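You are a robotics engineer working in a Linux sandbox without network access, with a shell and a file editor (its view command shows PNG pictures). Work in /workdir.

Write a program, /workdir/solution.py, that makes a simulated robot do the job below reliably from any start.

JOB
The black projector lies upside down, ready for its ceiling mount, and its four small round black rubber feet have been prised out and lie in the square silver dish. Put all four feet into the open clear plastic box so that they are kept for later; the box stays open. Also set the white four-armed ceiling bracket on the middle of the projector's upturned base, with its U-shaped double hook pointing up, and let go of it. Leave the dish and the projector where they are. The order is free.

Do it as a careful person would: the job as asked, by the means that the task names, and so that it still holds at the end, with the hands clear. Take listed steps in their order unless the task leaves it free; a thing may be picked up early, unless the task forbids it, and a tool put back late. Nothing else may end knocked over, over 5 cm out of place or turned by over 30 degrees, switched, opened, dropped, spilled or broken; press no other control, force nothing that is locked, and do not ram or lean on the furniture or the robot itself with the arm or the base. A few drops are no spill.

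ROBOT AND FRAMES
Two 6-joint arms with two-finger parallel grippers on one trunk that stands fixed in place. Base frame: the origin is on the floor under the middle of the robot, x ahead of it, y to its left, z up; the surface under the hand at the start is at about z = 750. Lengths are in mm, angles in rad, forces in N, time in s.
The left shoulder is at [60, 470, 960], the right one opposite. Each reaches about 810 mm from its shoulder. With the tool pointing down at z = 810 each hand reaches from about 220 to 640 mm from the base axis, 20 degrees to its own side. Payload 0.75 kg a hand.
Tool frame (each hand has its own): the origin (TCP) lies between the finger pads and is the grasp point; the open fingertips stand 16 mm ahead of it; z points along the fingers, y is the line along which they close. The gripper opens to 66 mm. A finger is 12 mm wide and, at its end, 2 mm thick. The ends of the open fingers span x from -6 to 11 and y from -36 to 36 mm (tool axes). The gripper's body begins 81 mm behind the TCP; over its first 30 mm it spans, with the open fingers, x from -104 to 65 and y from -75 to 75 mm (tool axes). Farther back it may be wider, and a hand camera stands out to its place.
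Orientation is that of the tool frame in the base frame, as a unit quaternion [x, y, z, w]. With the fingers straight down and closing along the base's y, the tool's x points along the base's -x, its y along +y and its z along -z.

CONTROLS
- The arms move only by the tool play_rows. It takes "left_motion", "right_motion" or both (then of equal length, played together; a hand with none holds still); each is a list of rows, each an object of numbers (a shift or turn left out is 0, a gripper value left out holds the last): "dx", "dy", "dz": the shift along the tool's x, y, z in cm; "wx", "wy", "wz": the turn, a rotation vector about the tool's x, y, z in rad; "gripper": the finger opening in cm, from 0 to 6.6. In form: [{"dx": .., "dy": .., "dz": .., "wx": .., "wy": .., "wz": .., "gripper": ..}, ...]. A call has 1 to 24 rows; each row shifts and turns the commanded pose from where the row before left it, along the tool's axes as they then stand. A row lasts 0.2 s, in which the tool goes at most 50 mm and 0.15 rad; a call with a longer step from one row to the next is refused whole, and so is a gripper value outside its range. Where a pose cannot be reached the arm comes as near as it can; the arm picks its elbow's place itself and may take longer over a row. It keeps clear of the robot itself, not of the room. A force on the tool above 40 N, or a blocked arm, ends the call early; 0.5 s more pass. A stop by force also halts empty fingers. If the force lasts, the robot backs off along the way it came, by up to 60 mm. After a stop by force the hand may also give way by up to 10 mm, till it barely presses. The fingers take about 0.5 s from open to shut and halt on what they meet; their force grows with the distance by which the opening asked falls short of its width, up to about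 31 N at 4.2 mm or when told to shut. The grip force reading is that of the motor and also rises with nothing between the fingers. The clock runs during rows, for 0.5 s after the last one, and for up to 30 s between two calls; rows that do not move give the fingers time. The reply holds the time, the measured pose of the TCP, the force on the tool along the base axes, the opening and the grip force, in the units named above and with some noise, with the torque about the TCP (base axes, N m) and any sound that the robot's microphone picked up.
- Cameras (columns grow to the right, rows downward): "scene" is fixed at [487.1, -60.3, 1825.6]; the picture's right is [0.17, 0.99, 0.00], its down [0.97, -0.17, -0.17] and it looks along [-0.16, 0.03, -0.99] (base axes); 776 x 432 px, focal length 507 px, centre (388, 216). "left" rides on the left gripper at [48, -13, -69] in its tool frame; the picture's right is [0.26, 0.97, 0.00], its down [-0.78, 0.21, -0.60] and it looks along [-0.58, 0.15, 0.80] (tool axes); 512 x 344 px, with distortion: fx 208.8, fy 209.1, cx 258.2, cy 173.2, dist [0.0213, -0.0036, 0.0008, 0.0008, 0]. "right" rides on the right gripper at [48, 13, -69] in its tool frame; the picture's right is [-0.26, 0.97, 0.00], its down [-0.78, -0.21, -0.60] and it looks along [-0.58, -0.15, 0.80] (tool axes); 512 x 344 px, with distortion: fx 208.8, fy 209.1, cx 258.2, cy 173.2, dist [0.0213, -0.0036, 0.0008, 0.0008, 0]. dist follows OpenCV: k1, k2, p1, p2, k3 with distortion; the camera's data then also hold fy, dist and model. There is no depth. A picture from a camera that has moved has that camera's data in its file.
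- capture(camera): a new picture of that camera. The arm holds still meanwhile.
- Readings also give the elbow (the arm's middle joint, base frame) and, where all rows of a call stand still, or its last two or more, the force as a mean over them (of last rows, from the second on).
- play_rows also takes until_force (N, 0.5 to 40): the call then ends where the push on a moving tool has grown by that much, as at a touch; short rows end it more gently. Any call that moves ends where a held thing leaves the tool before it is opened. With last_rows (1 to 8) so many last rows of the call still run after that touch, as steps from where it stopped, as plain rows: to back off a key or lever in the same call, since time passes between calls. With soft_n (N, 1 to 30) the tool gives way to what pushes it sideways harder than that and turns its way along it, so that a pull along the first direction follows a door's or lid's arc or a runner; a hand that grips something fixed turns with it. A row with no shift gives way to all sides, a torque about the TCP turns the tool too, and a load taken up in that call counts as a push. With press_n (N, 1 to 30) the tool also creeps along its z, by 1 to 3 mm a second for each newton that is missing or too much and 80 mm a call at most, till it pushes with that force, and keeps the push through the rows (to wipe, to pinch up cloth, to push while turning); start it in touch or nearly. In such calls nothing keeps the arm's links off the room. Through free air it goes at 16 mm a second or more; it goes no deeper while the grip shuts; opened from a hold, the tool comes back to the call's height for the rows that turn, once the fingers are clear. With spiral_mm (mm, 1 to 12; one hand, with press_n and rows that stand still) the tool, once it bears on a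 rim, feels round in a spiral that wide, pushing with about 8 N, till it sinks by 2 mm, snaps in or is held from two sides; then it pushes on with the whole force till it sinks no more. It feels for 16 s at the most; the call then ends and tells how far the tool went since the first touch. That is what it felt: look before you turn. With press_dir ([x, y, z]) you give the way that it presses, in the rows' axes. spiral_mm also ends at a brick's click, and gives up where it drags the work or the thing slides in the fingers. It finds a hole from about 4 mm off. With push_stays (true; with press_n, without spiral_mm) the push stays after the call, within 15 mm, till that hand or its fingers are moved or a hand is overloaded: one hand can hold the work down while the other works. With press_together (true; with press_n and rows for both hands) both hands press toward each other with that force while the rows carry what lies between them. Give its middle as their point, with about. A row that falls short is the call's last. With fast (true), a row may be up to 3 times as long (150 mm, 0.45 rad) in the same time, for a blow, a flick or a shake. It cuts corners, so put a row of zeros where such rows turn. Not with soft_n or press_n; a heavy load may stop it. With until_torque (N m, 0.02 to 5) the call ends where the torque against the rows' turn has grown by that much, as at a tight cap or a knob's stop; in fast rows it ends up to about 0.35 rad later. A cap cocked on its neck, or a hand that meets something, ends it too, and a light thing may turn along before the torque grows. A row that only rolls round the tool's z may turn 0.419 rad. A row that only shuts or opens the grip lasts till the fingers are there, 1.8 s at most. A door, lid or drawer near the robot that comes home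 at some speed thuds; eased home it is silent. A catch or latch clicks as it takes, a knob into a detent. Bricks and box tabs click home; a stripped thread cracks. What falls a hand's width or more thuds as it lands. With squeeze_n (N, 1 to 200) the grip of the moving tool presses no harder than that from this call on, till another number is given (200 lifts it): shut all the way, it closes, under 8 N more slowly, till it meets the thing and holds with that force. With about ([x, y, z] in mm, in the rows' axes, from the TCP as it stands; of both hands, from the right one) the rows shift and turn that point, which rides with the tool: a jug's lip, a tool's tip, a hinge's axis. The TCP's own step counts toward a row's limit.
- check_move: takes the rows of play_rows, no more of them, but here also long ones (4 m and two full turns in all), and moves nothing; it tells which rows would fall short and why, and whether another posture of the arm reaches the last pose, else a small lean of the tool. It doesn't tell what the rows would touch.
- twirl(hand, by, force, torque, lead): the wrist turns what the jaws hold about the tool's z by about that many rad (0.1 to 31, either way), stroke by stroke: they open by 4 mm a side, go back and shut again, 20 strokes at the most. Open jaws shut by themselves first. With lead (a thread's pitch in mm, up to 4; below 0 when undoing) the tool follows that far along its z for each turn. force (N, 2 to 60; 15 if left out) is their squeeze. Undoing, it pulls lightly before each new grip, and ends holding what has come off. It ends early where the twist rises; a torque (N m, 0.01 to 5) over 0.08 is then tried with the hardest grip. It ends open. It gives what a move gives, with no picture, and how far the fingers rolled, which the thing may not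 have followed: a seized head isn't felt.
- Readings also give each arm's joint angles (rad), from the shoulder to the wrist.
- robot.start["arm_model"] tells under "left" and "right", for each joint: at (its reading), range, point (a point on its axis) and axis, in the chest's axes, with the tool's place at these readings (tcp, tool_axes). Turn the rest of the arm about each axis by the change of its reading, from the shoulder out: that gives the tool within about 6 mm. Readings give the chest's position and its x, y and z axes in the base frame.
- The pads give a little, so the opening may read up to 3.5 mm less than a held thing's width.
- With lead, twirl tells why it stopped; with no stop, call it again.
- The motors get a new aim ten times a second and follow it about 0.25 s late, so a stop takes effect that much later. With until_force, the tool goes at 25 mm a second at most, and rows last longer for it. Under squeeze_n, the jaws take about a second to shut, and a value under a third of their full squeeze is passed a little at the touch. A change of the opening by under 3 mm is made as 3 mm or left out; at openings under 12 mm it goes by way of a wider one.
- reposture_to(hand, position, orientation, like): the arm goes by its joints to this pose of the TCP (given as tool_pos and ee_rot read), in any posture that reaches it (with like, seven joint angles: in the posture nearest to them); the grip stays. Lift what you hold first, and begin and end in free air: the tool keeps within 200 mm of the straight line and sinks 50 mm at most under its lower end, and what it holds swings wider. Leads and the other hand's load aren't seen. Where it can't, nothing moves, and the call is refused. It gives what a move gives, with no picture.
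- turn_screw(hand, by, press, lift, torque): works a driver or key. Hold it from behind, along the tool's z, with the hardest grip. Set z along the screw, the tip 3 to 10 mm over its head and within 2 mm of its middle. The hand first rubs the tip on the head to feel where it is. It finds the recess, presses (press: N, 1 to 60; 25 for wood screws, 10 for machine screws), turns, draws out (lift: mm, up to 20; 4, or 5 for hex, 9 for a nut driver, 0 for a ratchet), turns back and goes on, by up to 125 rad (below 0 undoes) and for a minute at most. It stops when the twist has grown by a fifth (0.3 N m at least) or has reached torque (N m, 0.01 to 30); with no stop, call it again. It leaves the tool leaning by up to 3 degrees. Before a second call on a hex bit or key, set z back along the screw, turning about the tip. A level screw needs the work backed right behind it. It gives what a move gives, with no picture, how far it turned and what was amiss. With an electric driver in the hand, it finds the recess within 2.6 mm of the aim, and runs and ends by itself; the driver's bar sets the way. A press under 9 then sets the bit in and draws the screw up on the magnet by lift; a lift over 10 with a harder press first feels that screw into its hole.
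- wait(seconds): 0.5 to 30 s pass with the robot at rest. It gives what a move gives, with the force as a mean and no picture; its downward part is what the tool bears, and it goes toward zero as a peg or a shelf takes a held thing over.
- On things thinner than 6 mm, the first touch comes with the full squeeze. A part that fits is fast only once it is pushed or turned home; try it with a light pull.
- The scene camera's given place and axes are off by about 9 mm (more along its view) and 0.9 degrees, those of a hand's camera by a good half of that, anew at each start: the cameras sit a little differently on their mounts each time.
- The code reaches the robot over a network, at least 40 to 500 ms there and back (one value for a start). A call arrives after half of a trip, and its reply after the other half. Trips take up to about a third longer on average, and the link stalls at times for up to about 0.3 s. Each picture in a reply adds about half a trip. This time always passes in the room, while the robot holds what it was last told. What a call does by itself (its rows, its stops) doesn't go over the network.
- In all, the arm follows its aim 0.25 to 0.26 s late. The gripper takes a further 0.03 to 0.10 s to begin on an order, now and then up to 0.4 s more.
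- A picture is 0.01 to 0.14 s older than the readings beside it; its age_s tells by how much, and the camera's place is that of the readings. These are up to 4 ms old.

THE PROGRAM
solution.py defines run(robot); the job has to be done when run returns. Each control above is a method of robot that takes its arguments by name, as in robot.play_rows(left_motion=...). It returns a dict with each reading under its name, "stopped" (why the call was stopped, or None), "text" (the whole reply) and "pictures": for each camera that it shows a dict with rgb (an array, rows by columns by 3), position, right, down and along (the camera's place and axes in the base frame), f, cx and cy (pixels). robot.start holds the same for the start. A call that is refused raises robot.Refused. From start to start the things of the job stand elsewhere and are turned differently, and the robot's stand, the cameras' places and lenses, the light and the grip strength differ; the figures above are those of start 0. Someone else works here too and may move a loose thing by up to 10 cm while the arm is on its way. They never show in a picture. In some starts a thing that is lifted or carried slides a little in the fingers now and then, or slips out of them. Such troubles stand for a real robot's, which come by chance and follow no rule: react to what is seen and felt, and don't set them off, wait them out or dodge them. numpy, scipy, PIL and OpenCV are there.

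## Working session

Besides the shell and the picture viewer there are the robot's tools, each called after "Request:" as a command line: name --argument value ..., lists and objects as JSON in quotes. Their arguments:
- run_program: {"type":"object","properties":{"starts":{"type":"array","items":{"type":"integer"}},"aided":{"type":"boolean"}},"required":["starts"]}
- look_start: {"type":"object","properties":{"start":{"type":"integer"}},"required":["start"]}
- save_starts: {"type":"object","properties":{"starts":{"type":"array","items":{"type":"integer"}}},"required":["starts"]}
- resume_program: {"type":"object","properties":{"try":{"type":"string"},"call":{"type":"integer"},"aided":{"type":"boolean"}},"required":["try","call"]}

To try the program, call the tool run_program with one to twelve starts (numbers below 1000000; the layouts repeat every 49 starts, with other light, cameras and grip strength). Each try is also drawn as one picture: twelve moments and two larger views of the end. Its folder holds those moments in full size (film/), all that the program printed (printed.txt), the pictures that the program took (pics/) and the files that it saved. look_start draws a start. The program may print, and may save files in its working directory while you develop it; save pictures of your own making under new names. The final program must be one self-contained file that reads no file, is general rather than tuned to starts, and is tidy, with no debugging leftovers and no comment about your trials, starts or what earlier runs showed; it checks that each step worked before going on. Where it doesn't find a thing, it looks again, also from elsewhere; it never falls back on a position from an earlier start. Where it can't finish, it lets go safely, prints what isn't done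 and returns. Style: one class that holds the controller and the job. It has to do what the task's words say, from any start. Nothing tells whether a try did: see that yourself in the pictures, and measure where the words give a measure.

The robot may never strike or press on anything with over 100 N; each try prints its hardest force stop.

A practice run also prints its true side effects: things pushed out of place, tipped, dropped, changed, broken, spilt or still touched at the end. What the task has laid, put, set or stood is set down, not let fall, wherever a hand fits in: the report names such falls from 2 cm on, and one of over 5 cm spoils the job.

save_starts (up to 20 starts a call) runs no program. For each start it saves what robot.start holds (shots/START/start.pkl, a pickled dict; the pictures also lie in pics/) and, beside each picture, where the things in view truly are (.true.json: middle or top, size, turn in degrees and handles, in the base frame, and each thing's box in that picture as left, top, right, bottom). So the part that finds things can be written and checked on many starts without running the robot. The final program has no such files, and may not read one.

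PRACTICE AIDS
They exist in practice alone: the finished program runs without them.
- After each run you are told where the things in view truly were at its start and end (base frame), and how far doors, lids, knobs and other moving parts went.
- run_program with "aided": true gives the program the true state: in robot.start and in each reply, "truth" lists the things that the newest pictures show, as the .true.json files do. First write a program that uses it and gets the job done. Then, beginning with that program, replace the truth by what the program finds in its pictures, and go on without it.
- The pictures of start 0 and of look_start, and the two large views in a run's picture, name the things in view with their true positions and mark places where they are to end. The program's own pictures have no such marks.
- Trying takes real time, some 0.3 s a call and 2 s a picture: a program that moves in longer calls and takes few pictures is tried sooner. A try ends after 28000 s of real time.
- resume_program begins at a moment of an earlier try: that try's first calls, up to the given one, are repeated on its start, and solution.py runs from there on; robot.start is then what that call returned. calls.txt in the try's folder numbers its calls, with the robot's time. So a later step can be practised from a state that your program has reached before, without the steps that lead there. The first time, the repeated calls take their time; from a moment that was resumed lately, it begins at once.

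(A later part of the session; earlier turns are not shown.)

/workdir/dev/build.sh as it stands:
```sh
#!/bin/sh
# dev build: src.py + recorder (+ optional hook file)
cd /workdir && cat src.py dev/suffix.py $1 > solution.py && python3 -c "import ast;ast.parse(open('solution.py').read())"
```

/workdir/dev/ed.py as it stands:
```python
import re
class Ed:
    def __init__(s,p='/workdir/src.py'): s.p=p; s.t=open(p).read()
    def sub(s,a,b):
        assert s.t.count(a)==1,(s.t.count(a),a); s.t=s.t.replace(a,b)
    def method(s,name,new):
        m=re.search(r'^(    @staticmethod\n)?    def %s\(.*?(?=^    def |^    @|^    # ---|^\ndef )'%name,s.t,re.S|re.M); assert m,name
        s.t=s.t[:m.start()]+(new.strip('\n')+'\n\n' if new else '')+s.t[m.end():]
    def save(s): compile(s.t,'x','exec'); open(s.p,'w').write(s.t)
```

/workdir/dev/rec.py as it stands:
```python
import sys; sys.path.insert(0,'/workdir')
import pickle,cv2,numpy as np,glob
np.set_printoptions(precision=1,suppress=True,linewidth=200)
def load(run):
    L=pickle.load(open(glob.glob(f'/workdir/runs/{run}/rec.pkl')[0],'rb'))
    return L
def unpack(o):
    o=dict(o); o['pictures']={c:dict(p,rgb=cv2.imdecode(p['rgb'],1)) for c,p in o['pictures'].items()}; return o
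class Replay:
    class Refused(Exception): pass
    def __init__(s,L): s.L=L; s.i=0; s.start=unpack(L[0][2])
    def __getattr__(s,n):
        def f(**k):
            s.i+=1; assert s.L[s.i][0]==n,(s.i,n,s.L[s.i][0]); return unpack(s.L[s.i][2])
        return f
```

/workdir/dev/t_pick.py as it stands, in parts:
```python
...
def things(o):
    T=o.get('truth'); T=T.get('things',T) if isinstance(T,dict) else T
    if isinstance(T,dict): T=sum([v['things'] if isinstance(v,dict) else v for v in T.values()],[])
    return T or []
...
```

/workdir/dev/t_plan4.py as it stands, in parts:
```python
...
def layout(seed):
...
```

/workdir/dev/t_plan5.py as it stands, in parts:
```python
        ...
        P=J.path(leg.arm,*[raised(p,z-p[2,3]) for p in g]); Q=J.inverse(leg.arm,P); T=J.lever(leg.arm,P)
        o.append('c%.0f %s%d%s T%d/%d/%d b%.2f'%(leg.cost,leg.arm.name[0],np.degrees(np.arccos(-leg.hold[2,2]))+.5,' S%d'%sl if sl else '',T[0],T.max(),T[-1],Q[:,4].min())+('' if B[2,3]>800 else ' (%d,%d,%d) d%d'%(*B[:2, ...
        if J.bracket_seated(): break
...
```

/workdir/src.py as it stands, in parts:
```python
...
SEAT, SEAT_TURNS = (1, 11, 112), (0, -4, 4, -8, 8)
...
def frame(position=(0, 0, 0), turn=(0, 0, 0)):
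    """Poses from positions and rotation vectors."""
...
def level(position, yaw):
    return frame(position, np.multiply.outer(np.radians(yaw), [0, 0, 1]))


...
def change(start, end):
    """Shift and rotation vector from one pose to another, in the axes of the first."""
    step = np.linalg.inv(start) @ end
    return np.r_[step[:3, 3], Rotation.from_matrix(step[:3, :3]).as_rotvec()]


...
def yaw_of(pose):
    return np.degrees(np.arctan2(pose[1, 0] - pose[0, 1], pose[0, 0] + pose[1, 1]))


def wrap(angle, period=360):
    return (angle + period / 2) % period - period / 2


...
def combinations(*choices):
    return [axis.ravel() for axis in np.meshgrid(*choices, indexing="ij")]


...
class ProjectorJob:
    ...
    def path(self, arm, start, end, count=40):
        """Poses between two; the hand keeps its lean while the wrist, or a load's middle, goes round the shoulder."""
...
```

Request:
run_program --starts '[40,42,45,46,48,39,43]' --aided true

```text
start 40: the program ran to its end; ended at 153 s after 59 calls; force stops 0; side effects: none; picture: runs/046_start40/film.png
truly, at the start (base frame, mm): rubber foot middle [362.0, 18.0, 756.0], turned -90.0 degrees; food box middle [348.0, -169.0, 780.0], turned 1.0 degrees; rubber foot middle [362.0, -18.0, 756.0], turned -90.0 degrees; rubber foot middle [398.0, 18.0, 756.0], turned -90.0 degrees; rubber foot middle [398.0, -18.0, 756.0], turned -90.0 degrees; ceiling bracket middle [610.0, -100.0, 775.0], turned -90.0 degrees; projector middle [428.0, 318.0, 810.0], turned -94.0 degrees; screw dish middle [380.0, 0.0, 756.0], turned -90.0 degrees; tilt foot middle [331.0, 309.0, 857.0], turned -94.0 degrees; focus ring middle [276.0, 247.0, 822.0], turned to 20.0 degrees (shut 0.0, open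 120.0); dust filter middle [468.0, 457.0, 817.0], turned -94.0 degrees; second bracket arm middle [594.0, -17.0, 767.0], slid to -0.0 (shut -48.0, open 22.0); first bracket arm middle [531.0, -85.0, 767.0], slid to 0.0 (shut -46.0, open 24.0); second arm pivot middle [607.0, -40.0, 774.0], turned to 0.0 degrees (shut -60.0, open 40.0); first arm pivot middle [552.0, -97.0, 774.0], turned to 0.0 degrees (shut -60.0, open 40.0); bracket yoke middle [610.0, -100.0, 792.0], turned to 0.0 degrees (shut 0.0, open 360.0)
truly, at the end (base frame, mm): rubber foot middle [362.0, 18.0, 756.0], turned -90.0 degrees; food box middle [348.0, -169.0, 780.0], turned 1.0 degrees; rubber foot middle [398.0, -18.0, 756.0], turned -90.0 degrees; ceiling bracket middle [443.0, 317.0, 888.0], turned 58.0 degrees; projector middle [428.0, 318.0, 810.0], turned -94.0 degrees; screw dish middle [380.0, 0.0, 756.0], turned -90.0 degrees; third bracket arm middle [389.0, 360.0, 879.0], slid to 0.0 (shut -34.0, open 36.0); third arm pivot middle [395.0, 350.0, 886.0], turned to 1.0 degrees (shut -60.0, open 40.0); lid middle [430.0, -550.0, 763.0], turned -90.0 degrees; fourth bracket arm middle [473.0, 395.0, 878.0], slid to -0.0 (shut -48.0, open 22.0); fourth arm pivot middle [472.0, 370.0, 886.0], turned to 0.4 degrees (shut -60.0, open 40.0); tilt foot middle [331.0, 309.0, 857.0], turned -94.0 degrees; bracket yoke middle [442.0, 317.0, 905.0], turned to -0.4 degrees (shut 0.0, open 360.0); second arm pivot middle [413.0, 264.0, 889.0], turned to 0.7 degrees (shut -60.0, open 40.0); first arm pivot middle [490.0, 283.0, 889.0], turned to -2.2 degrees (shut -60.0, open 40.0); lens cap middle [267.0, 248.0, 822.0], turned -94.0 degrees
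truly, parts that move: focus ring turns from 0 (shut) to 120 (open) degrees: 20 at the start, 20 to 20 on the way, 20 at the end; second bracket arm slides from -48 (shut) to 22 (open) mm: -0 at the start, -0 to -0 on the way, 0 at the end; first bracket arm slides from -46 (shut) to 24 (open) mm: 0 at the start, -0.1 to 0 on the way, -0.1 at the end; second arm pivot turns from -60 (shut) to 40 (open) degrees: 0 at the start, -0.3 to 0.7 on the way, 0.7 at the end; first arm pivot turns from -60 (shut) to 40 (open) degrees: 0 at the start, -2.2 to 0 on the way, -2.2 at the end; bracket yoke turns from 0 (shut) to 360 (open) degrees: 0 at the start, -0.6 to 0.2 on the way, -0.4 at the end; fourth arm pivot turns from -60 (shut) to 40 (open) degrees: -0 at the start, -0 to 0.5 on the way, 0.4 at the end; fourth bracket arm slides from -48 (shut) to 22 (open) mm: 0 at the start, 0 to 0 on the way, -0 at the end
turn (16,)
calls 60 seated True cpu 16 feet 4

start 42: the program ran to its end; ended at 143 s after 56 calls; force stops 0; side effects: none; picture: runs/046_start42/film.png
truly, at the start (base frame, mm): rubber foot middle [362.0, -32.0, 756.0], turned -90.0 degrees; food box middle [462.0, -320.0, 780.0], turned -146.0 degrees; rubber foot middle [362.0, -68.0, 756.0], turned -90.0 degrees; rubber foot middle [398.0, -32.0, 756.0], turned -90.0 degrees; rubber foot middle [398.0, -68.0, 756.0], turned -90.0 degrees; ceiling bracket middle [610.0, -150.0, 775.0], turned -90.0 degrees; projector middle [427.0, 216.0, 810.0], turned -104.0 degrees; screw dish middle [380.0, -50.0, 756.0], turned -90.0 degrees; tilt foot middle [330.0, 223.0, 857.0], turned -104.0 degrees; focus ring middle [266.0, 171.0, 822.0], turned to 20.0 degrees (shut 0.0, open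 120.0); lens cap middle [257.0, 174.0, 822.0], turned -104.0 degrees; first bracket arm middle [531.0, -135.0, 767.0], slid to 0.0 (shut -46.0, open 24.0); first arm pivot middle [552.0, -147.0, 774.0], turned to 0.0 degrees (shut -60.0, open 40.0); bracket yoke middle [610.0, -150.0, 792.0], turned to 0.0 degrees (shut 0.0, open 360.0); fourth arm pivot middle [613.0, -211.0, 774.0], turned to -0.0 degrees (shut -60.0, open 40.0); fourth bracket arm middle [626.0, -233.0, 767.0], slid to 0.0 (shut -48.0, open 22.0)
truly, at the end (base frame, mm): rubber foot middle [362.0, -31.0, 756.0], turned -90.0 degrees; food box middle [462.0, -320.0, 780.0], turned -146.0 degrees; rubber foot middle [362.0, -67.0, 756.0], turned -90.0 degrees; ceiling bracket middle [442.0, 213.0, 893.0], turned 17.0 degrees; projector middle [427.0, 216.0, 810.0], turned -104.0 degrees; screw dish middle [380.0, -49.0, 756.0], turned -90.0 degrees; lid middle [430.0, -600.0, 763.0], turned -90.0 degrees; third bracket arm middle [431.0, 281.0, 890.0], slid to -0.1 (shut -34.0, open 36.0); third arm pivot middle [428.0, 269.0, 896.0], turned to -0.1 degrees (shut -60.0, open 40.0); tilt foot middle [330.0, 223.0, 857.0], turned -104.0 degrees
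truly, parts that move: focus ring turns from 0 (shut) to 120 (open) degrees: 20 at the start, 20 to 20 on the way, 20 at the end; first bracket arm slides from -46 (shut) to 24 (open) mm: 0 at the start, 0 to 0 on the way, -0 at the end; first arm pivot turns from -60 (shut) to 40 (open) degrees: 0 at the start, -1.1 to 0 on the way, -0.6 at the end; bracket yoke turns from 0 (shut) to 360 (open) degrees: 0 at the start, -1.3 to 0 on the way, -0.7 at the end; fourth arm pivot turns from -60 (shut) to 40 (open) degrees: -0 at the start, -0 to 2.6 on the way, 2.6 at the end; fourth bracket arm slides from -48 (shut) to 22 (open) mm: 0 at the start, 0 to 0 on the way, 0 at the end; second bracket arm slides from -48 (shut) to 22 (open) mm: -0 at the start, -0 to 0.1 on the way, 0.1 at the end; second arm pivot turns from -60 (shut) to 40 (open) degrees: 0 at the start, -1.9 to 0 on the way, -1.8 at the end
turn (-16,)
calls 57 seated True cpu 15 feet 4

start 45: the program ran to its end; ended at 147 s after 60 calls; force stops 0; side effects: none; picture: runs/046_start45/film.png
truly, at the start (base frame, mm): rubber foot middle [312.0, -32.0, 756.0], turned -90.0 degrees; food box middle [354.0, -322.0, 780.0], turned 82.0 degrees; rubber foot middle [312.0, -68.0, 756.0], turned -90.0 degrees; rubber foot middle [348.0, -32.0, 756.0], turned -90.0 degrees; rubber foot middle [348.0, -68.0, 756.0], turned -90.0 degrees; ceiling bracket middle [560.0, -150.0, 775.0], turned -90.0 degrees; projector middle [416.0, 244.0, 810.0], turned -70.0 degrees; screw dish middle [330.0, -50.0, 756.0], turned -90.0 degrees; lens cap middle [297.0, 115.0, 822.0], turned -70.0 degrees; focus ring middle [306.0, 118.0, 822.0], turned to 20.0 degrees (shut 0.0, open 120.0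); tilt foot middle [331.0, 197.0, 857.0], turned -70.0 degrees; first bracket arm middle [481.0, -135.0, 767.0], slid to 0.0 (shut -46.0, open 24.0); bracket yoke middle [560.0, -150.0, 792.0], turned to 0.0 degrees (shut 0.0, open 360.0); fourth arm pivot middle [563.0, -211.0, 774.0], turned to -0.0 degrees (shut -60.0, open 40.0); fourth bracket arm middle [576.0, -233.0, 767.0], slid to 0.0 (shut -48.0, open 22.0); second bracket arm middle [544.0, -67.0, 767.0], slid to -0.0 (shut -48.0, open 22.0)
truly, at the end (base frame, mm): rubber foot middle [312.0, -32.0, 756.0], turned -90.0 degrees; food box middle [354.0, -322.0, 780.0], turned 82.0 degrees; rubber foot middle [312.0, -68.0, 756.0], turned -90.0 degrees; rubber foot middle [348.0, -32.0, 756.0], turned -90.0 degrees; ceiling bracket middle [432.0, 244.0, 884.0], turned -88.0 degrees; projector middle [416.0, 244.0, 810.0], turned -70.0 degrees; screw dish middle [330.0, -50.0, 756.0], turned -90.0 degrees; lid middle [380.0, -600.0, 763.0], turned -90.0 degrees; dust filter middle [396.0, 387.0, 817.0], turned -70.0 degrees; second bracket arm middle [413.0, 326.0, 877.0], slid to 0.0 (shut -48.0, open 22.0); second arm pivot middle [426.0, 304.0, 883.0], turned to 0.3 degrees (shut -60.0, open 40.0); first bracket arm middle [352.0, 256.0, 876.0], slid to 0.2 (shut -46.0, open 24.0); first arm pivot middle [374.0, 245.0, 883.0], turned to -0.7 degrees (shut -60.0, open 40.0); bracket yoke middle [432.0, 244.0, 901.0], turned to 1.1 degrees (shut 0.0, open 360.0)
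truly, parts that move: focus ring turns from 0 (shut) to 120 (open) degrees: 20 at the start, 20 to 20 on the way, 20 at the end; first bracket arm slides from -46 (shut) to 24 (open) mm: 0 at the start, 0 to 0.2 on the way, 0.2 at the end; bracket yoke turns from 0 (shut) to 360 (open) degrees: 0 at the start, 0 to 1.2 on the way, 1.1 at the end; fourth arm pivot turns from -60 (shut) to 40 (open) degrees: -0 at the start, -0.2 to -0 on the way, -0.2 at the end; fourth bracket arm slides from -48 (shut) to 22 (open) mm: 0 at the start, 0 to 0 on the way, -0 at the end; second bracket arm slides from -48 (shut) to 22 (open) mm: -0 at the start, -0 to -0 on the way, 0 at the end; third bracket arm slides from -34 (shut) to 36 (open) mm: -0 at the start, -0.1 to -0 on the way, -0.1 at the end; first arm pivot turns from -60 (shut) to 40 (open) degrees: 0 at the start, -0.7 to 0.3 on the way, -0.7 at the end
turn (26,)
calls 61 seated True cpu 23 feet 4

start 46: the program ran to its end; ended at 137 s after 58 calls; force stops 0; side effects: none; picture: runs/046_start46/film.png
truly, at the start (base frame, mm): rubber foot middle [312.0, 18.0, 756.0], turned -90.0 degrees; food box middle [338.0, -158.0, 780.0], turned 44.0 degrees; rubber foot middle [312.0, -18.0, 756.0], turned -90.0 degrees; rubber foot middle [348.0, 18.0, 756.0], turned -90.0 degrees; rubber foot middle [348.0, -18.0, 756.0], turned -90.0 degrees; ceiling bracket middle [560.0, -100.0, 775.0], turned -90.0 degrees; projector middle [416.0, 288.0, 810.0], turned -87.0 degrees; screw dish middle [330.0, 0.0, 756.0], turned -90.0 degrees; lens cap middle [266.0, 198.0, 822.0], turned -87.0 degrees; focus ring middle [275.0, 198.0, 822.0], turned to 20.0 degrees (shut 0.0, open 120.0); tilt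 foot middle [321.0, 267.0, 857.0], turned -87.0 degrees; first bracket arm middle [481.0, -85.0, 767.0], slid to 0.0 (shut -46.0, open 24.0); first arm pivot middle [502.0, -97.0, 774.0], turned to 0.0 degrees (shut -60.0, open 40.0); bracket yoke middle [560.0, -100.0, 792.0], turned to 0.0 degrees (shut 0.0, open 360.0); second arm pivot middle [557.0, -40.0, 774.0], turned to 0.0 degrees (shut -60.0, open 40.0); fourth arm pivot middle [563.0, -161.0, 774.0], turned to -0.0 degrees (shut -60.0, open 40.0)
truly, at the end (base frame, mm): rubber foot middle [312.0, 18.0, 756.0], turned -90.0 degrees; food box middle [338.0, -158.0, 780.0], turned 44.0 degrees; rubber foot middle [312.0, -18.0, 756.0], turned -90.0 degrees; ceiling bracket middle [430.0, 286.0, 889.0], turned 23.0 degrees; projector middle [416.0, 288.0, 810.0], turned -87.0 degrees; screw dish middle [330.0, 0.0, 756.0], turned -90.0 degrees; lid middle [380.0, -550.0, 763.0], turned -90.0 degrees; dust filter middle [437.0, 432.0, 817.0], turned -87.0 degrees; third bracket arm middle [410.0, 352.0, 885.0], slid to -0.0 (shut -34.0, open 36.0); third arm pivot middle [410.0, 340.0, 892.0], turned to -0.1 degrees (shut -60.0, open 40.0); bracket yoke middle [431.0, 285.0, 906.0], turned to -0.3 degrees (shut 0.0, open 360.0); tilt foot middle [321.0, 267.0, 857.0], turned -87.0 degrees; second arm pivot middle [375.0, 259.0, 892.0], turned to -2.6 degrees (shut -60.0, open 40.0); fourth bracket arm middle [498.0, 333.0, 878.0], slid to -0.0 (shut -48.0, open 22.0); fourth arm pivot middle [484.0, 312.0, 885.0], turned to 1.4 degrees (shut -60.0, open 40.0); second bracket arm middle [359.0, 239.0, 887.0], slid to 0.0 (shut -48.0, open 22.0)
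truly, parts that move: focus ring turns from 0 (shut) to 120 (open) degrees: 20 at the start, 20 to 20 on the way, 20 at the end; first bracket arm slides from -46 (shut) to 24 (open) mm: 0 at the start, 0 to 0 on the way, 0 at the end; first arm pivot turns from -60 (shut) to 40 (open) degrees: 0 at the start, -0.1 to 1.1 on the way, 1.1 at the end; bracket yoke turns from 0 (shut) to 360 (open) degrees: 0 at the start, -0.4 to 0.4 on the way, -0.3 at the end; second arm pivot turns from -60 (shut) to 40 (open) degrees: 0 at the start, -2.6 to 0.1 on the way, -2.6 at the end; fourth arm pivot turns from -60 (shut) to 40 (open) degrees: -0 at the start, -0.1 to 1.4 on the way, 1.4 at the end; second bracket arm slides from -48 (shut) to 22 (open) mm: -0 at the start, -0 to -0 on the way, 0 at the end; fourth bracket arm slides from -48 (shut) to 22 (open) mm: 0 at the start, 0 to 0 on the way, -0 at the end
turn (-26,)
calls 59 seated True cpu 18 feet 4

start 48: the program ran to its end; ended at 165 s after 74 calls; force stops 0; side effects: none; picture: runs/046_start48/film.png
truly, at the start (base frame, mm): rubber foot middle [312.0, -82.0, 756.0], turned -90.0 degrees; food box middle [331.0, -381.0, 780.0], turned 91.0 degrees; rubber foot middle [312.0, -118.0, 756.0], turned -90.0 degrees; rubber foot middle [348.0, -82.0, 756.0], turned -90.0 degrees; rubber foot middle [348.0, -118.0, 756.0], turned -90.0 degrees; ceiling bracket middle [560.0, -200.0, 775.0], turned -90.0 degrees; projector middle [430.0, 179.0, 810.0], turned -120.0 degrees; screw dish middle [330.0, -100.0, 756.0], turned -90.0 degrees; tilt foot middle [338.0, 213.0, 857.0], turned -120.0 degrees; focus ring middle [263.0, 181.0, 822.0], turned to 20.0 degrees (shut 0.0, open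 120.0); lens cap middle [254.0, 185.0, 822.0], turned -120.0 degrees; second bracket arm middle [544.0, -117.0, 767.0], slid to -0.0 (shut -48.0, open 22.0); first bracket arm middle [481.0, -185.0, 767.0], slid to 0.0 (shut -46.0, open 24.0); second arm pivot middle [557.0, -139.0, 774.0], turned to 0.0 degrees (shut -60.0, open 40.0); first arm pivot middle [502.0, -197.0, 774.0], turned to 0.0 degrees (shut -60.0, open 40.0); dust filter middle [526.0, 287.0, 817.0], turned -120.0 degrees
truly, at the end (base frame, mm): food box middle [331.0, -381.0, 780.0], turned 91.0 degrees; rubber foot middle [348.0, -82.0, 756.0], turned -90.0 degrees; ceiling bracket middle [441.0, 171.0, 884.0], turned 61.0 degrees; projector middle [430.0, 179.0, 810.0], turned -120.0 degrees; screw dish middle [330.0, -100.0, 756.0], turned -90.0 degrees; lid middle [380.0, -650.0, 763.0], turned -90.0 degrees
truly, parts that move: focus ring turns from 0 (shut) to 120 (open) degrees: 20 at the start, 20 to 20 on the way, 20 at the end; second bracket arm slides from -48 (shut) to 22 (open) mm: -0 at the start, -0.9 to -0 on the way, -0.9 at the end; first bracket arm slides from -46 (shut) to 24 (open) mm: 0 at the start, 0 to 0 on the way, 0 at the end; second arm pivot turns from -60 (shut) to 40 (open) degrees: 0 at the start, -0.5 to 1.2 on the way, -0.5 at the end; first arm pivot turns from -60 (shut) to 40 (open) degrees: 0 at the start, 0 to 0.8 on the way, 0.7 at the end; fourth arm pivot turns from -60 (shut) to 40 (open) degrees: -0 at the start, -0.3 to 1.2 on the way, 1.2 at the end; bracket yoke turns from 0 (shut) to 360 (open) degrees: 0 at the start, -0.2 to 1 on the way, 0.8 at the end; fourth bracket arm slides from -48 (shut) to 22 (open) mm: 0 at the start, 0 to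 0 on the way, 0 at the end
turn (45,)
move_bracket was cut short: stopped in row 18 (left hand): the held thing left the tool; the commanded pose is now the measured one
calls 75 seated True cpu 19 feet 4

start 39: the program ran to its end; ended at 130 s after 58 calls; force stops 0; side effects: none; picture: runs/046_start39/film.png
truly, at the start (base frame, mm): rubber foot middle [362.0, -82.0, 756.0], turned -90.0 degrees; food box middle [410.0, -246.0, 780.0], turned -169.0 degrees; rubber foot middle [362.0, -118.0, 756.0], turned -90.0 degrees; rubber foot middle [398.0, -82.0, 756.0], turned -90.0 degrees; rubber foot middle [398.0, -118.0, 756.0], turned -90.0 degrees; ceiling bracket middle [610.0, -200.0, 775.0], turned -90.0 degrees; projector middle [448.0, 226.0, 810.0], turned -73.0 degrees; screw dish middle [380.0, -100.0, 756.0], turned -90.0 degrees; focus ring middle [333.0, 104.0, 822.0], turned to 20.0 degrees (shut 0.0, open 120.0); lens cap middle [324.0, 101.0, 822.0], turned -73.0 degrees; tilt foot middle [361.0, 182.0, 857.0], turned -72.0 degrees; first bracket arm middle [531.0, -185.0, 767.0], slid to 0.0 (shut -46.0, open 24.0); first arm pivot middle [552.0, -197.0, 774.0], turned to 0.0 degrees (shut -60.0, open 40.0); dust filter middle [433.0, 370.0, 817.0], turned -73.0 degrees; bracket yoke middle [610.0, -199.0, 792.0], turned to 0.0 degrees (shut 0.0, open 360.0); second bracket arm middle [594.0, -117.0, 767.0], slid to -0.0 (shut -48.0, open 22.0)
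truly, at the end (base frame, mm): rubber foot middle [362.0, -82.0, 756.0], turned -90.0 degrees; food box middle [410.0, -246.0, 780.0], turned -169.0 degrees; ceiling bracket middle [461.0, 224.0, 889.0], turned -28.0 degrees; projector middle [448.0, 226.0, 810.0], turned -73.0 degrees; screw dish middle [380.0, -100.0, 756.0], turned -90.0 degrees; lid middle [430.0, -650.0, 763.0], turned -90.0 degrees; dust filter middle [433.0, 370.0, 817.0], turned -73.0 degrees; second bracket arm middle [381.0, 248.0, 884.0], slid to -0.0 (shut -48.0, open 22.0); second arm pivot middle [406.0, 249.0, 890.0], turned to 0.6 degrees (shut -60.0, open 40.0); third arm pivot middle [491.0, 274.0, 886.0], turned to 0.3 degrees (shut -60.0, open 40.0); third bracket arm middle [501.0, 280.0, 879.0], slid to -0.0 (shut -34.0, open 36.0)
truly, parts that move: focus ring turns from 0 (shut) to 120 (open) degrees: 20 at the start, 20 to 20 on the way, 20 at the end; first bracket arm slides from -46 (shut) to 24 (open) mm: 0 at the start, 0 to 0 on the way, -0 at the end; first arm pivot turns from -60 (shut) to 40 (open) degrees: 0 at the start, 0 to 1.3 on the way, 0.1 at the end; bracket yoke turns from 0 (shut) to 360 (open) degrees: 0 at the start, -0.5 to 2.9 on the way, 2.9 at the end; second bracket arm slides from -48 (shut) to 22 (open) mm: -0 at the start, -0 to -0 on the way, -0 at the end; second arm pivot turns from -60 (shut) to 40 (open) degrees: 0 at the start, 0 to 0.6 on the way, 0.6 at the end; fourth arm pivot turns from -60 (shut) to 40 (open) degrees: -0 at the start, -0.3 to -0 on the way, -0.3 at the end; fourth bracket arm slides from -48 (shut) to 22 (open) mm: 0 at the start, 0 to 0 on the way, 0 at the end
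turn (90,)
calls 59 seated True cpu 12 feet 4

start 43: the program ran to its end; ended at 159 s after 59 calls; force stops 0; side effects: none; picture: runs/046_start43/film.png
truly, at the start (base frame, mm): rubber foot middle [362.0, 18.0, 756.0], turned -90.0 degrees; food box middle [373.0, -140.0, 780.0], turned 7.0 degrees; rubber foot middle [362.0, -18.0, 756.0], turned -90.0 degrees; rubber foot middle [398.0, 18.0, 756.0], turned -90.0 degrees; rubber foot middle [398.0, -18.0, 756.0], turned -90.0 degrees; ceiling bracket middle [610.0, -100.0, 775.0], turned -90.0 degrees; projector middle [476.0, 302.0, 810.0], turned -58.0 degrees; screw dish middle [380.0, 0.0, 756.0], turned -90.0 degrees; lens cap middle [386.0, 151.0, 822.0], turned -58.0 degrees; focus ring middle [394.0, 156.0, 822.0], turned to 20.0 degrees (shut 0.0, open 120.0); tilt foot middle [402.0, 238.0, 857.0], turned -58.0 degrees; first bracket arm middle [531.0, -85.0, 767.0], slid to 0.0 (shut -46.0, open 24.0); first arm pivot middle [552.0, -97.0, 774.0], turned to 0.0 degrees (shut -60.0, open 40.0); bracket yoke middle [610.0, -100.0, 792.0], turned to 0.0 degrees (shut 0.0, open 360.0); second bracket arm middle [594.0, -17.0, 767.0], slid to -0.0 (shut -48.0, open 22.0); second arm pivot middle [607.0, -40.0, 774.0], turned to 0.0 degrees (shut -60.0, open 40.0)
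truly, at the end (base frame, mm): food box middle [373.0, -140.0, 780.0], turned 7.0 degrees; rubber foot middle [398.0, 18.0, 756.0], turned -90.0 degrees; rubber foot middle [398.0, -18.0, 756.0], turned -90.0 degrees; ceiling bracket middle [487.0, 308.0, 884.0], turned 29.0 degrees; projector middle [476.0, 302.0, 810.0], turned -58.0 degrees; screw dish middle [380.0, 0.0, 756.0], turned -90.0 degrees; dust filter middle [426.0, 438.0, 817.0], turned -58.0 degrees; lid middle [430.0, -550.0, 763.0], turned -90.0 degrees; third bracket arm middle [462.0, 373.0, 876.0], slid to 0.0 (shut -34.0, open 36.0); third arm pivot middle [462.0, 361.0, 883.0], turned to 0.9 degrees (shut -60.0, open 40.0); bracket yoke middle [486.0, 308.0, 901.0], turned to -0.9 degrees (shut 0.0, open 360.0); second arm pivot middle [436.0, 277.0, 883.0], turned to 0.1 degrees (shut -60.0, open 40.0); fourth bracket arm middle [552.0, 362.0, 876.0], slid to 0.0 (shut -48.0, open 22.0); fourth arm pivot middle [539.0, 340.0, 883.0], turned to -0.1 degrees (shut -60.0, open 40.0); second bracket arm middle [422.0, 255.0, 876.0], slid to -0.0 (shut -48.0, open 22.0); tilt foot middle [402.0, 238.0, 857.0], turned -58.0 degrees
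truly, parts that move: focus ring turns from 0 (shut) to 120 (open) degrees: 20 at the start, 20 to 20 on the way, 20 at the end; first bracket arm slides from -46 (shut) to 24 (open) mm: 0 at the start, 0 to 0 on the way, -0 at the end; first arm pivot turns from -60 (shut) to 40 (open) degrees: 0 at the start, -0.2 to 0.5 on the way, -0.2 at the end; bracket yoke turns from 0 (shut) to 360 (open) degrees: 0 at the start, -0.9 to 0.1 on the way, -0.9 at the end; second bracket arm slides from -48 (shut) to 22 (open) mm: -0 at the start, -0 to -0 on the way, -0 at the end; second arm pivot turns from -60 (shut) to 40 (open) degrees: 0 at the start, -0.3 to 0.1 on the way, 0.1 at the end; fourth arm pivot turns from -60 (shut) to 40 (open) degrees: -0 at the start, -0.1 to 0.3 on the way, -0.1 at the end; fourth bracket arm slides from -48 (shut) to 22 (open) mm: 0 at the start, 0 to 0 on the way, 0 at the end
turn (-50,)
calls 60 seated True cpu 16 feet 4
```

```bash
cd /workdir && cat > /tmp/q.py <<'E'
import sys; sys.path.insert(0,'/workdir/dev')
from t_pick import *
for run in sys.argv[1:]:
    L=load(run); B=[(i,t) for i,(f,k,o) in enumerate(L) for t in things(o) if t['name']=='ceiling bracket']
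    print(run,open(f'runs/{run}/printed.txt').readline().strip(),B[-1][1]['centre'],B[-1][1].get('tilt'))
E
python /tmp/q.py $(ls runs | grep ^046); grep -n "CUT" -B8 -A14 runs/046_start48/trace.txt | tail -48 | cut -c1-175
```

```text
046_start39 turn (90,) [461.0, 224.0, 889.0] 3
046_start40 turn (16,) [443.0, 317.0, 888.0] 2
046_start42 turn (-16,) [442.0, 213.0, 893.0] 4
046_start43 turn (-50,) [487.0, 308.0, 884.0] 0
046_start45 turn (26,) [432.0, 244.0, 884.0] 0
046_start46 turn (-26,) [430.0, 286.0, 889.0] 5
046_start48 turn (45,) [441.0, 171.0, 884.0] 0
62- 25   touch_down(R, <371.4 -95.8 810.3 y106.6 t24.8>, 2, 0.0) -> <371.4 -95.8 813.5 y106.6 t24.8>
63- 25    move(R, <371.4 -95.8 812.3 y106.6 t24.8>) -> None err [0.9, 0.2, 1.7] rot 0.5 lag [[0, 2, 2, 6, -2, 1], [1, -3, 0, 6, -1, 0]] g 37.8
64- 26    move(R, <371.4 -95.8 808.4 y106.6 t24.8>) -> None err [2.7, 2.6, 5.2] rot 1.0 lag [[0, 2, 2, 6, -2, 1], [1, -3, 0, 6, -1, 0]] g 37.7
65- 27    move(R, <371.4 -95.8 804.5 y106.6 t24.8>) -> None err [3.1, 2.8, 9.1] rot 1.1 lag [[0, 2, 2, 6, -2, 1], [1, -3, 0, 6, -1, 0]] g 37.7
66- 28   let_go(R) -> None
67- 28    grip(R, 66.0) -> 65.8
68- 29    move(R, <374.2 -93.0 888.7 y106.6 t25.5>) -> None err [0.5, 2.4, 1.6] rot 0.4 lag [[0, -3, -1, 1, 1, -3], [-1, 3, -2, 4, -1, 0]] g 65.8
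69: 30 move_bracket() CUT stopped in row 18 (left hand): the held thing left the tool;
70- 30  find(bracket, projector) -> True
71- 30   survey() -> (projector, box, bracket)
72- 30    move(R, <264.4 -611.4 1066.4 y-20.0 t0.0>) -> None err [2.3, -1.0, -1.4] rot 0.1 lag [[-1, -8, -1, 1, 2, -4], [-2, 1, -1, 4, 1, -2]] g 65.8
73- 33    match(viewS, projector, <429.2 174.6 750.0 y-119.5 t0.0>, 20, 10) -> fit(<428.9 173.7 751.5 y-119.6 t0.6> 0.84/1.00)
74- 33    learn(viewS, projector) -> None now <429.1 173.4 750.0 y-119.6 t0.0> errs [6.0, -1.6, 1.4, 0.2, -0.1, -0.0]
75- 33    match(viewS, box, <331.6 -389.7 750.0 y-88.9 t0.0>, 20, 10) -> fit(<331.6 -389.8 749.5 y-89.1 t0.1> 1.00/1.00)
76- 33    learn(viewS, box) -> None now <331.6 -389.8 750.0 y-89.0 t0.0> errs [6.1, -1.6, 1.3, 0.2, -0.1, -0.0]
77- 33    match(viewS, dish, <329.3 -107.2 750.0 y0.3 t0.0>, 20, 10) -> fit(<330.2 -116.7 750.0 y-14.0 t0.0> 0.27/1.00)
78- 33    match(viewS, dish, <329.3 -107.2 750.0 y0.3 t0.0>, 140, 180) -> fit(<397.4 -122.9 750.0 y5.4 t0.0> 0.27/1.00)
79- 33    match(viewS, dish, <450.0 0.0 750.0 y0.0 t0.0>, 560, 180) -> fit(<327.2 -436.6 750.5 y1.0 t0.1> 0.68/1.00)
80- 33    match(viewS, bracket, <366.1 -101.7 750.0 y-6.0 t0.0>, 20, 10) -> fit(<369.2 -100.0 750.6 y-5.8 t0.2> 0.98/1.00)
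81- 33    learn(viewS, bracket) -> None now <369.2 -99.9 750.0 y-5.8 t0.0> errs [6.0, -1.7, 1.4, 0.2, -0.1, -0.0]
82- 33  plan_carry() -> leg(L hold<0.0 -0.0 59.7 y-66.2 t35.0> slid<369.2 -99.9 750.0 y-5.8 t0.0> goal<438.2 167.0 862.0 y-74.6 t0.0>)
83- 33  take_bracket(leg(L hold<0.0 -0.0 59.7 y-66.2 t35.0> slid<369.2 -99.9 750.0 y-5.8 t0.0> goal<438.2 167.0 862.0 y-74.6 t0.0>)) -> True
--
91- 38   lower(L, <370.3 -98.8 809.7 y-72.6 t35.0>) -> None
92- 38    move(L, <370.3 -98.8 833.9 y-72.6 t35.0>) -> None err [0.6, -0.2, -0.9] rot 0.6 lag [[-1, 1, -4, 0, 6, -1], [3, 5, -11, 0, 3, 2]] g 66.0
93- 39    move(L, <370.3 -98.8 809.7 y-72.6 t35.0>) -> None err [1.8, -1.9, -0.4] rot 0.4 lag [[-1, 1, -4, 0, 6, -1], [3, 5, -11, 0, 3, 2]] g 66.0
94- 40   settle(L, <370.3 -98.8 809.7 y-72.6 t35.0>, 2.0) -> None
95- 40    move(L, <370.3 -98.8 809.7 y-72.6 t35.0>) -> None err [3.3, -2.7, 5.9] rot 0.7 lag [[-3, 1, -1, 0, 3, -5], [2, 5, -3, 0, 2, 0]] g 66.0
96- 41    move(L, <370.3 -98.8 809.7 y-72.6 t35.0>) -> None err [0.6, -2.8, 3.7] rot 0.5 lag [[-1, 2, 0, -2, 2, 0], [2, 5, 2, -2, 2, 2]] g 66.0
97- 42    move(L, <370.3 -98.8 809.7 y-72.6 t35.0>) -> None err [-0.2, 0.6, -0.0] rot 0.3 lag [[-2, 2, 0, -1, 1, -1], [2, 5, 2, -2, 1, 0]] g 66.0
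98- 43   grip(L, 0) -> 37.7
99: 44  carry_bracket(leg(L hold<0.0 -0.0 59.7 y-66.2 t35.0> slid<369.2 -99.9 750.0 y-5.8 t0.0> goal<438.2 167.0 862.0 y-74.6 t0.0>)) CUT stopped in row 18 (left hand): the he
100: 44   carry_over(L, <438.2 167.0 921.7 y-140.8 t35.0>) CUT stopped in row 18 (left hand): the held thing left the tool;
101: 44    move(L, <370.1 -98.2 958.0 y-72.3 t34.7>) CUT stopped in row 18 (left hand): the held thing left the tool;
102- 45 free_hand(L) -> None
103- 45  let_go(L) -> None
104- 45   grip(L, 18.0) -> 18.0
105- 46   move(L, <370.4 -98.1 1019.4 y-73.0 t36.3>) -> None err [0.2, 1.2, -0.3] rot 0.3 lag [[-2, 2, -1, -2, 0, -1], [2, 6, 1, -5, -1, 0]] g 18.0
106- 46    sync(L, [-1.0, 0.9, 0.9, -0.2, 0.8, 0.4]) -> None
107- 48 move_bracket() -> False
108- 48  find(bracket, projector) -> True
109- 48   survey() -> (projector, box, bracket)
110- 48    move(L, <264.4 611.6 1066.4 y20.0 t0.0>) -> None err [1.4, -1.4, -1.5] rot 0.7 lag [[-1, -2, -1, -2, -1, 4], [5, 4, 2, -4, -3, 2]] g 18.0
111- 51    match(viewS, projector, <431.2 174.2 750.0 y-119.8 t0.0>, 20, 10) -> fit(<431.1 173.4 751.3 y-119.8 t0.5> 0.83/1.00)
112- 51    learn(viewS, projector) -> None now <431.0 173.6 750.0 y-119.8 t0.0> errs [6.8, -1.5, 1.5, 0.2, -0.1, 0.2]
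113- 51    match(viewS, box, <331.6 -388.8 750.0 y-89.2 t0.0>, 20, 10) -> fit(<331.6 -388.9 749.6 y-89.2 t0.1> 1.00/1.00)
114- 51    learn(viewS, box) -> None now <331.6 -388.8 750.0 y-89.2 t0.0> errs [6.9, -1.5, 1.5, 0.2, -0.1, 0.2]
115- 51    match(viewS, dish, <330.3 -106.3 750.0 y0.1 t0.0>, 20, 10) -> fit(<329.5 -115.1 750.1 y-10.4 t0.0> 0.24/1.00)
```

```bash
cd /workdir && cat > /tmp/e.py <<'E'
import sys; sys.path.insert(0,'/workdir/dev')
from ed import Ed
e=Ed()
e.sub('SEAT, SEAT_TURNS = (1, 11, 112), (0, -4, 4, -8, 8)\n','SEAT = (1, 11, 112)\n')
e.sub('''        askew, flip = combinations(SEAT_TURNS, [0, 180])
        ends = np.vstack([self.things["projector"] @ level(SEAT, askew + flip), rests[np.isfinite(risk)]])
''','''        askew = np.arange(0, 360, 6)
        ends = np.vstack([self.things["projector"] @ level(SEAT, askew), rests[np.isfinite(risk)]])
''')
e.sub("risk = np.r_[np.abs(askew) / 4, risk[np.isfinite(risk)]] + turning / 20","risk = np.r_[np.minimum(np.abs(wrap(askew, 180)) / 8, 1), risk[np.isfinite(risk)]] + turning / 20")
e.sub('''        off = change(self.things["projector"] @ frame(SEAT), self.things["bracket"])
        return np.linalg.norm(off[:3]) < 9 and abs(wrap(np.degrees(off[5]), 180)) < 11
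''','''        return np.linalg.norm(change(self.things["projector"] @ frame(SEAT), self.things["bracket"])[:3]) < 9
''')
e.save()
E
python /tmp/e.py; sed -i "s/('' if B\[2,3\]>800 else/(' seat%d'%wrap(yaw_of(B)-yaw_of(J.things['projector']),180) if B[2,3]>800 else/" dev/t_plan5.py
(OMP_NUM_THREADS=1 python dev/t_plan5.py x 0 70 > /tmp/p1.txt &) ; OMP_NUM_THREADS=1 python dev/t_plan5.py r 0 35 | grep -v "seat0$"; sleep 100; wc -l /tmp/p1.txt; grep -c NONE /tmp/p1.txt; grep -E "NONE|^[0-9]+ c(1[5-9]|[2-9][0-9]) " /tmp/p1.txt
```

```text
Still running in the background as job /tmp/bash_jobs.1000/991e22b7a9c5 (pid 13265).
```

```bash
cat /tmp/bash_jobs.1000/991e22b7a9c5/stdout /tmp/bash_jobs.1000/991e22b7a9c5/stderr; wc -l /tmp/p1.txt; ps aux --sort=-%cpu | head -4 | cut -c1-150
```

```text
38 /tmp/p1.txt
1
13 NONE
18 c15 r30 S39 T1004/1004/980 b0.89 (420,-56,-5) d28 | c7 l35 T1089/1089/926 b0.76 seat0
24 c15 r35 S60 T997/997/986 b0.77 (420,-56,0) d34 | c7 l35 T1086/1086/852 b0.84 seat0
43 /tmp/p1.txt
USER       PID %CPU %MEM    VSZ   RSS TTY      STAT START   TIME COMMAND
root         1  0.3  0.3  66644 14308 ?        S<Ll 05:18   2:41 /process_api --firecracker-init --addr 0.0.0.0:2024 --max-ws-buffer-size 32768 --bloc
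```

```bash
cd /workdir && sh dev/build.sh && cat > /tmp/q13.py <<'E'
import sys; sys.path.insert(0,'/workdir/dev')
from t_plan4 import *
for s in map(int,sys.argv[1:]):
    J,d=layout(s); print(s,{n:(p[:2,3].round().tolist(),round(yaw_of(p))) for n,p in J.things.items()})
E
python /tmp/q13.py 13
```

```text
13 {'dish': ([380.0, -100.0], -90), 'box': ([373.0, -329.0], 179), 'bracket': ([610.0, -200.0], -46), 'projector': ([510.0, 176.0], -82)}
```

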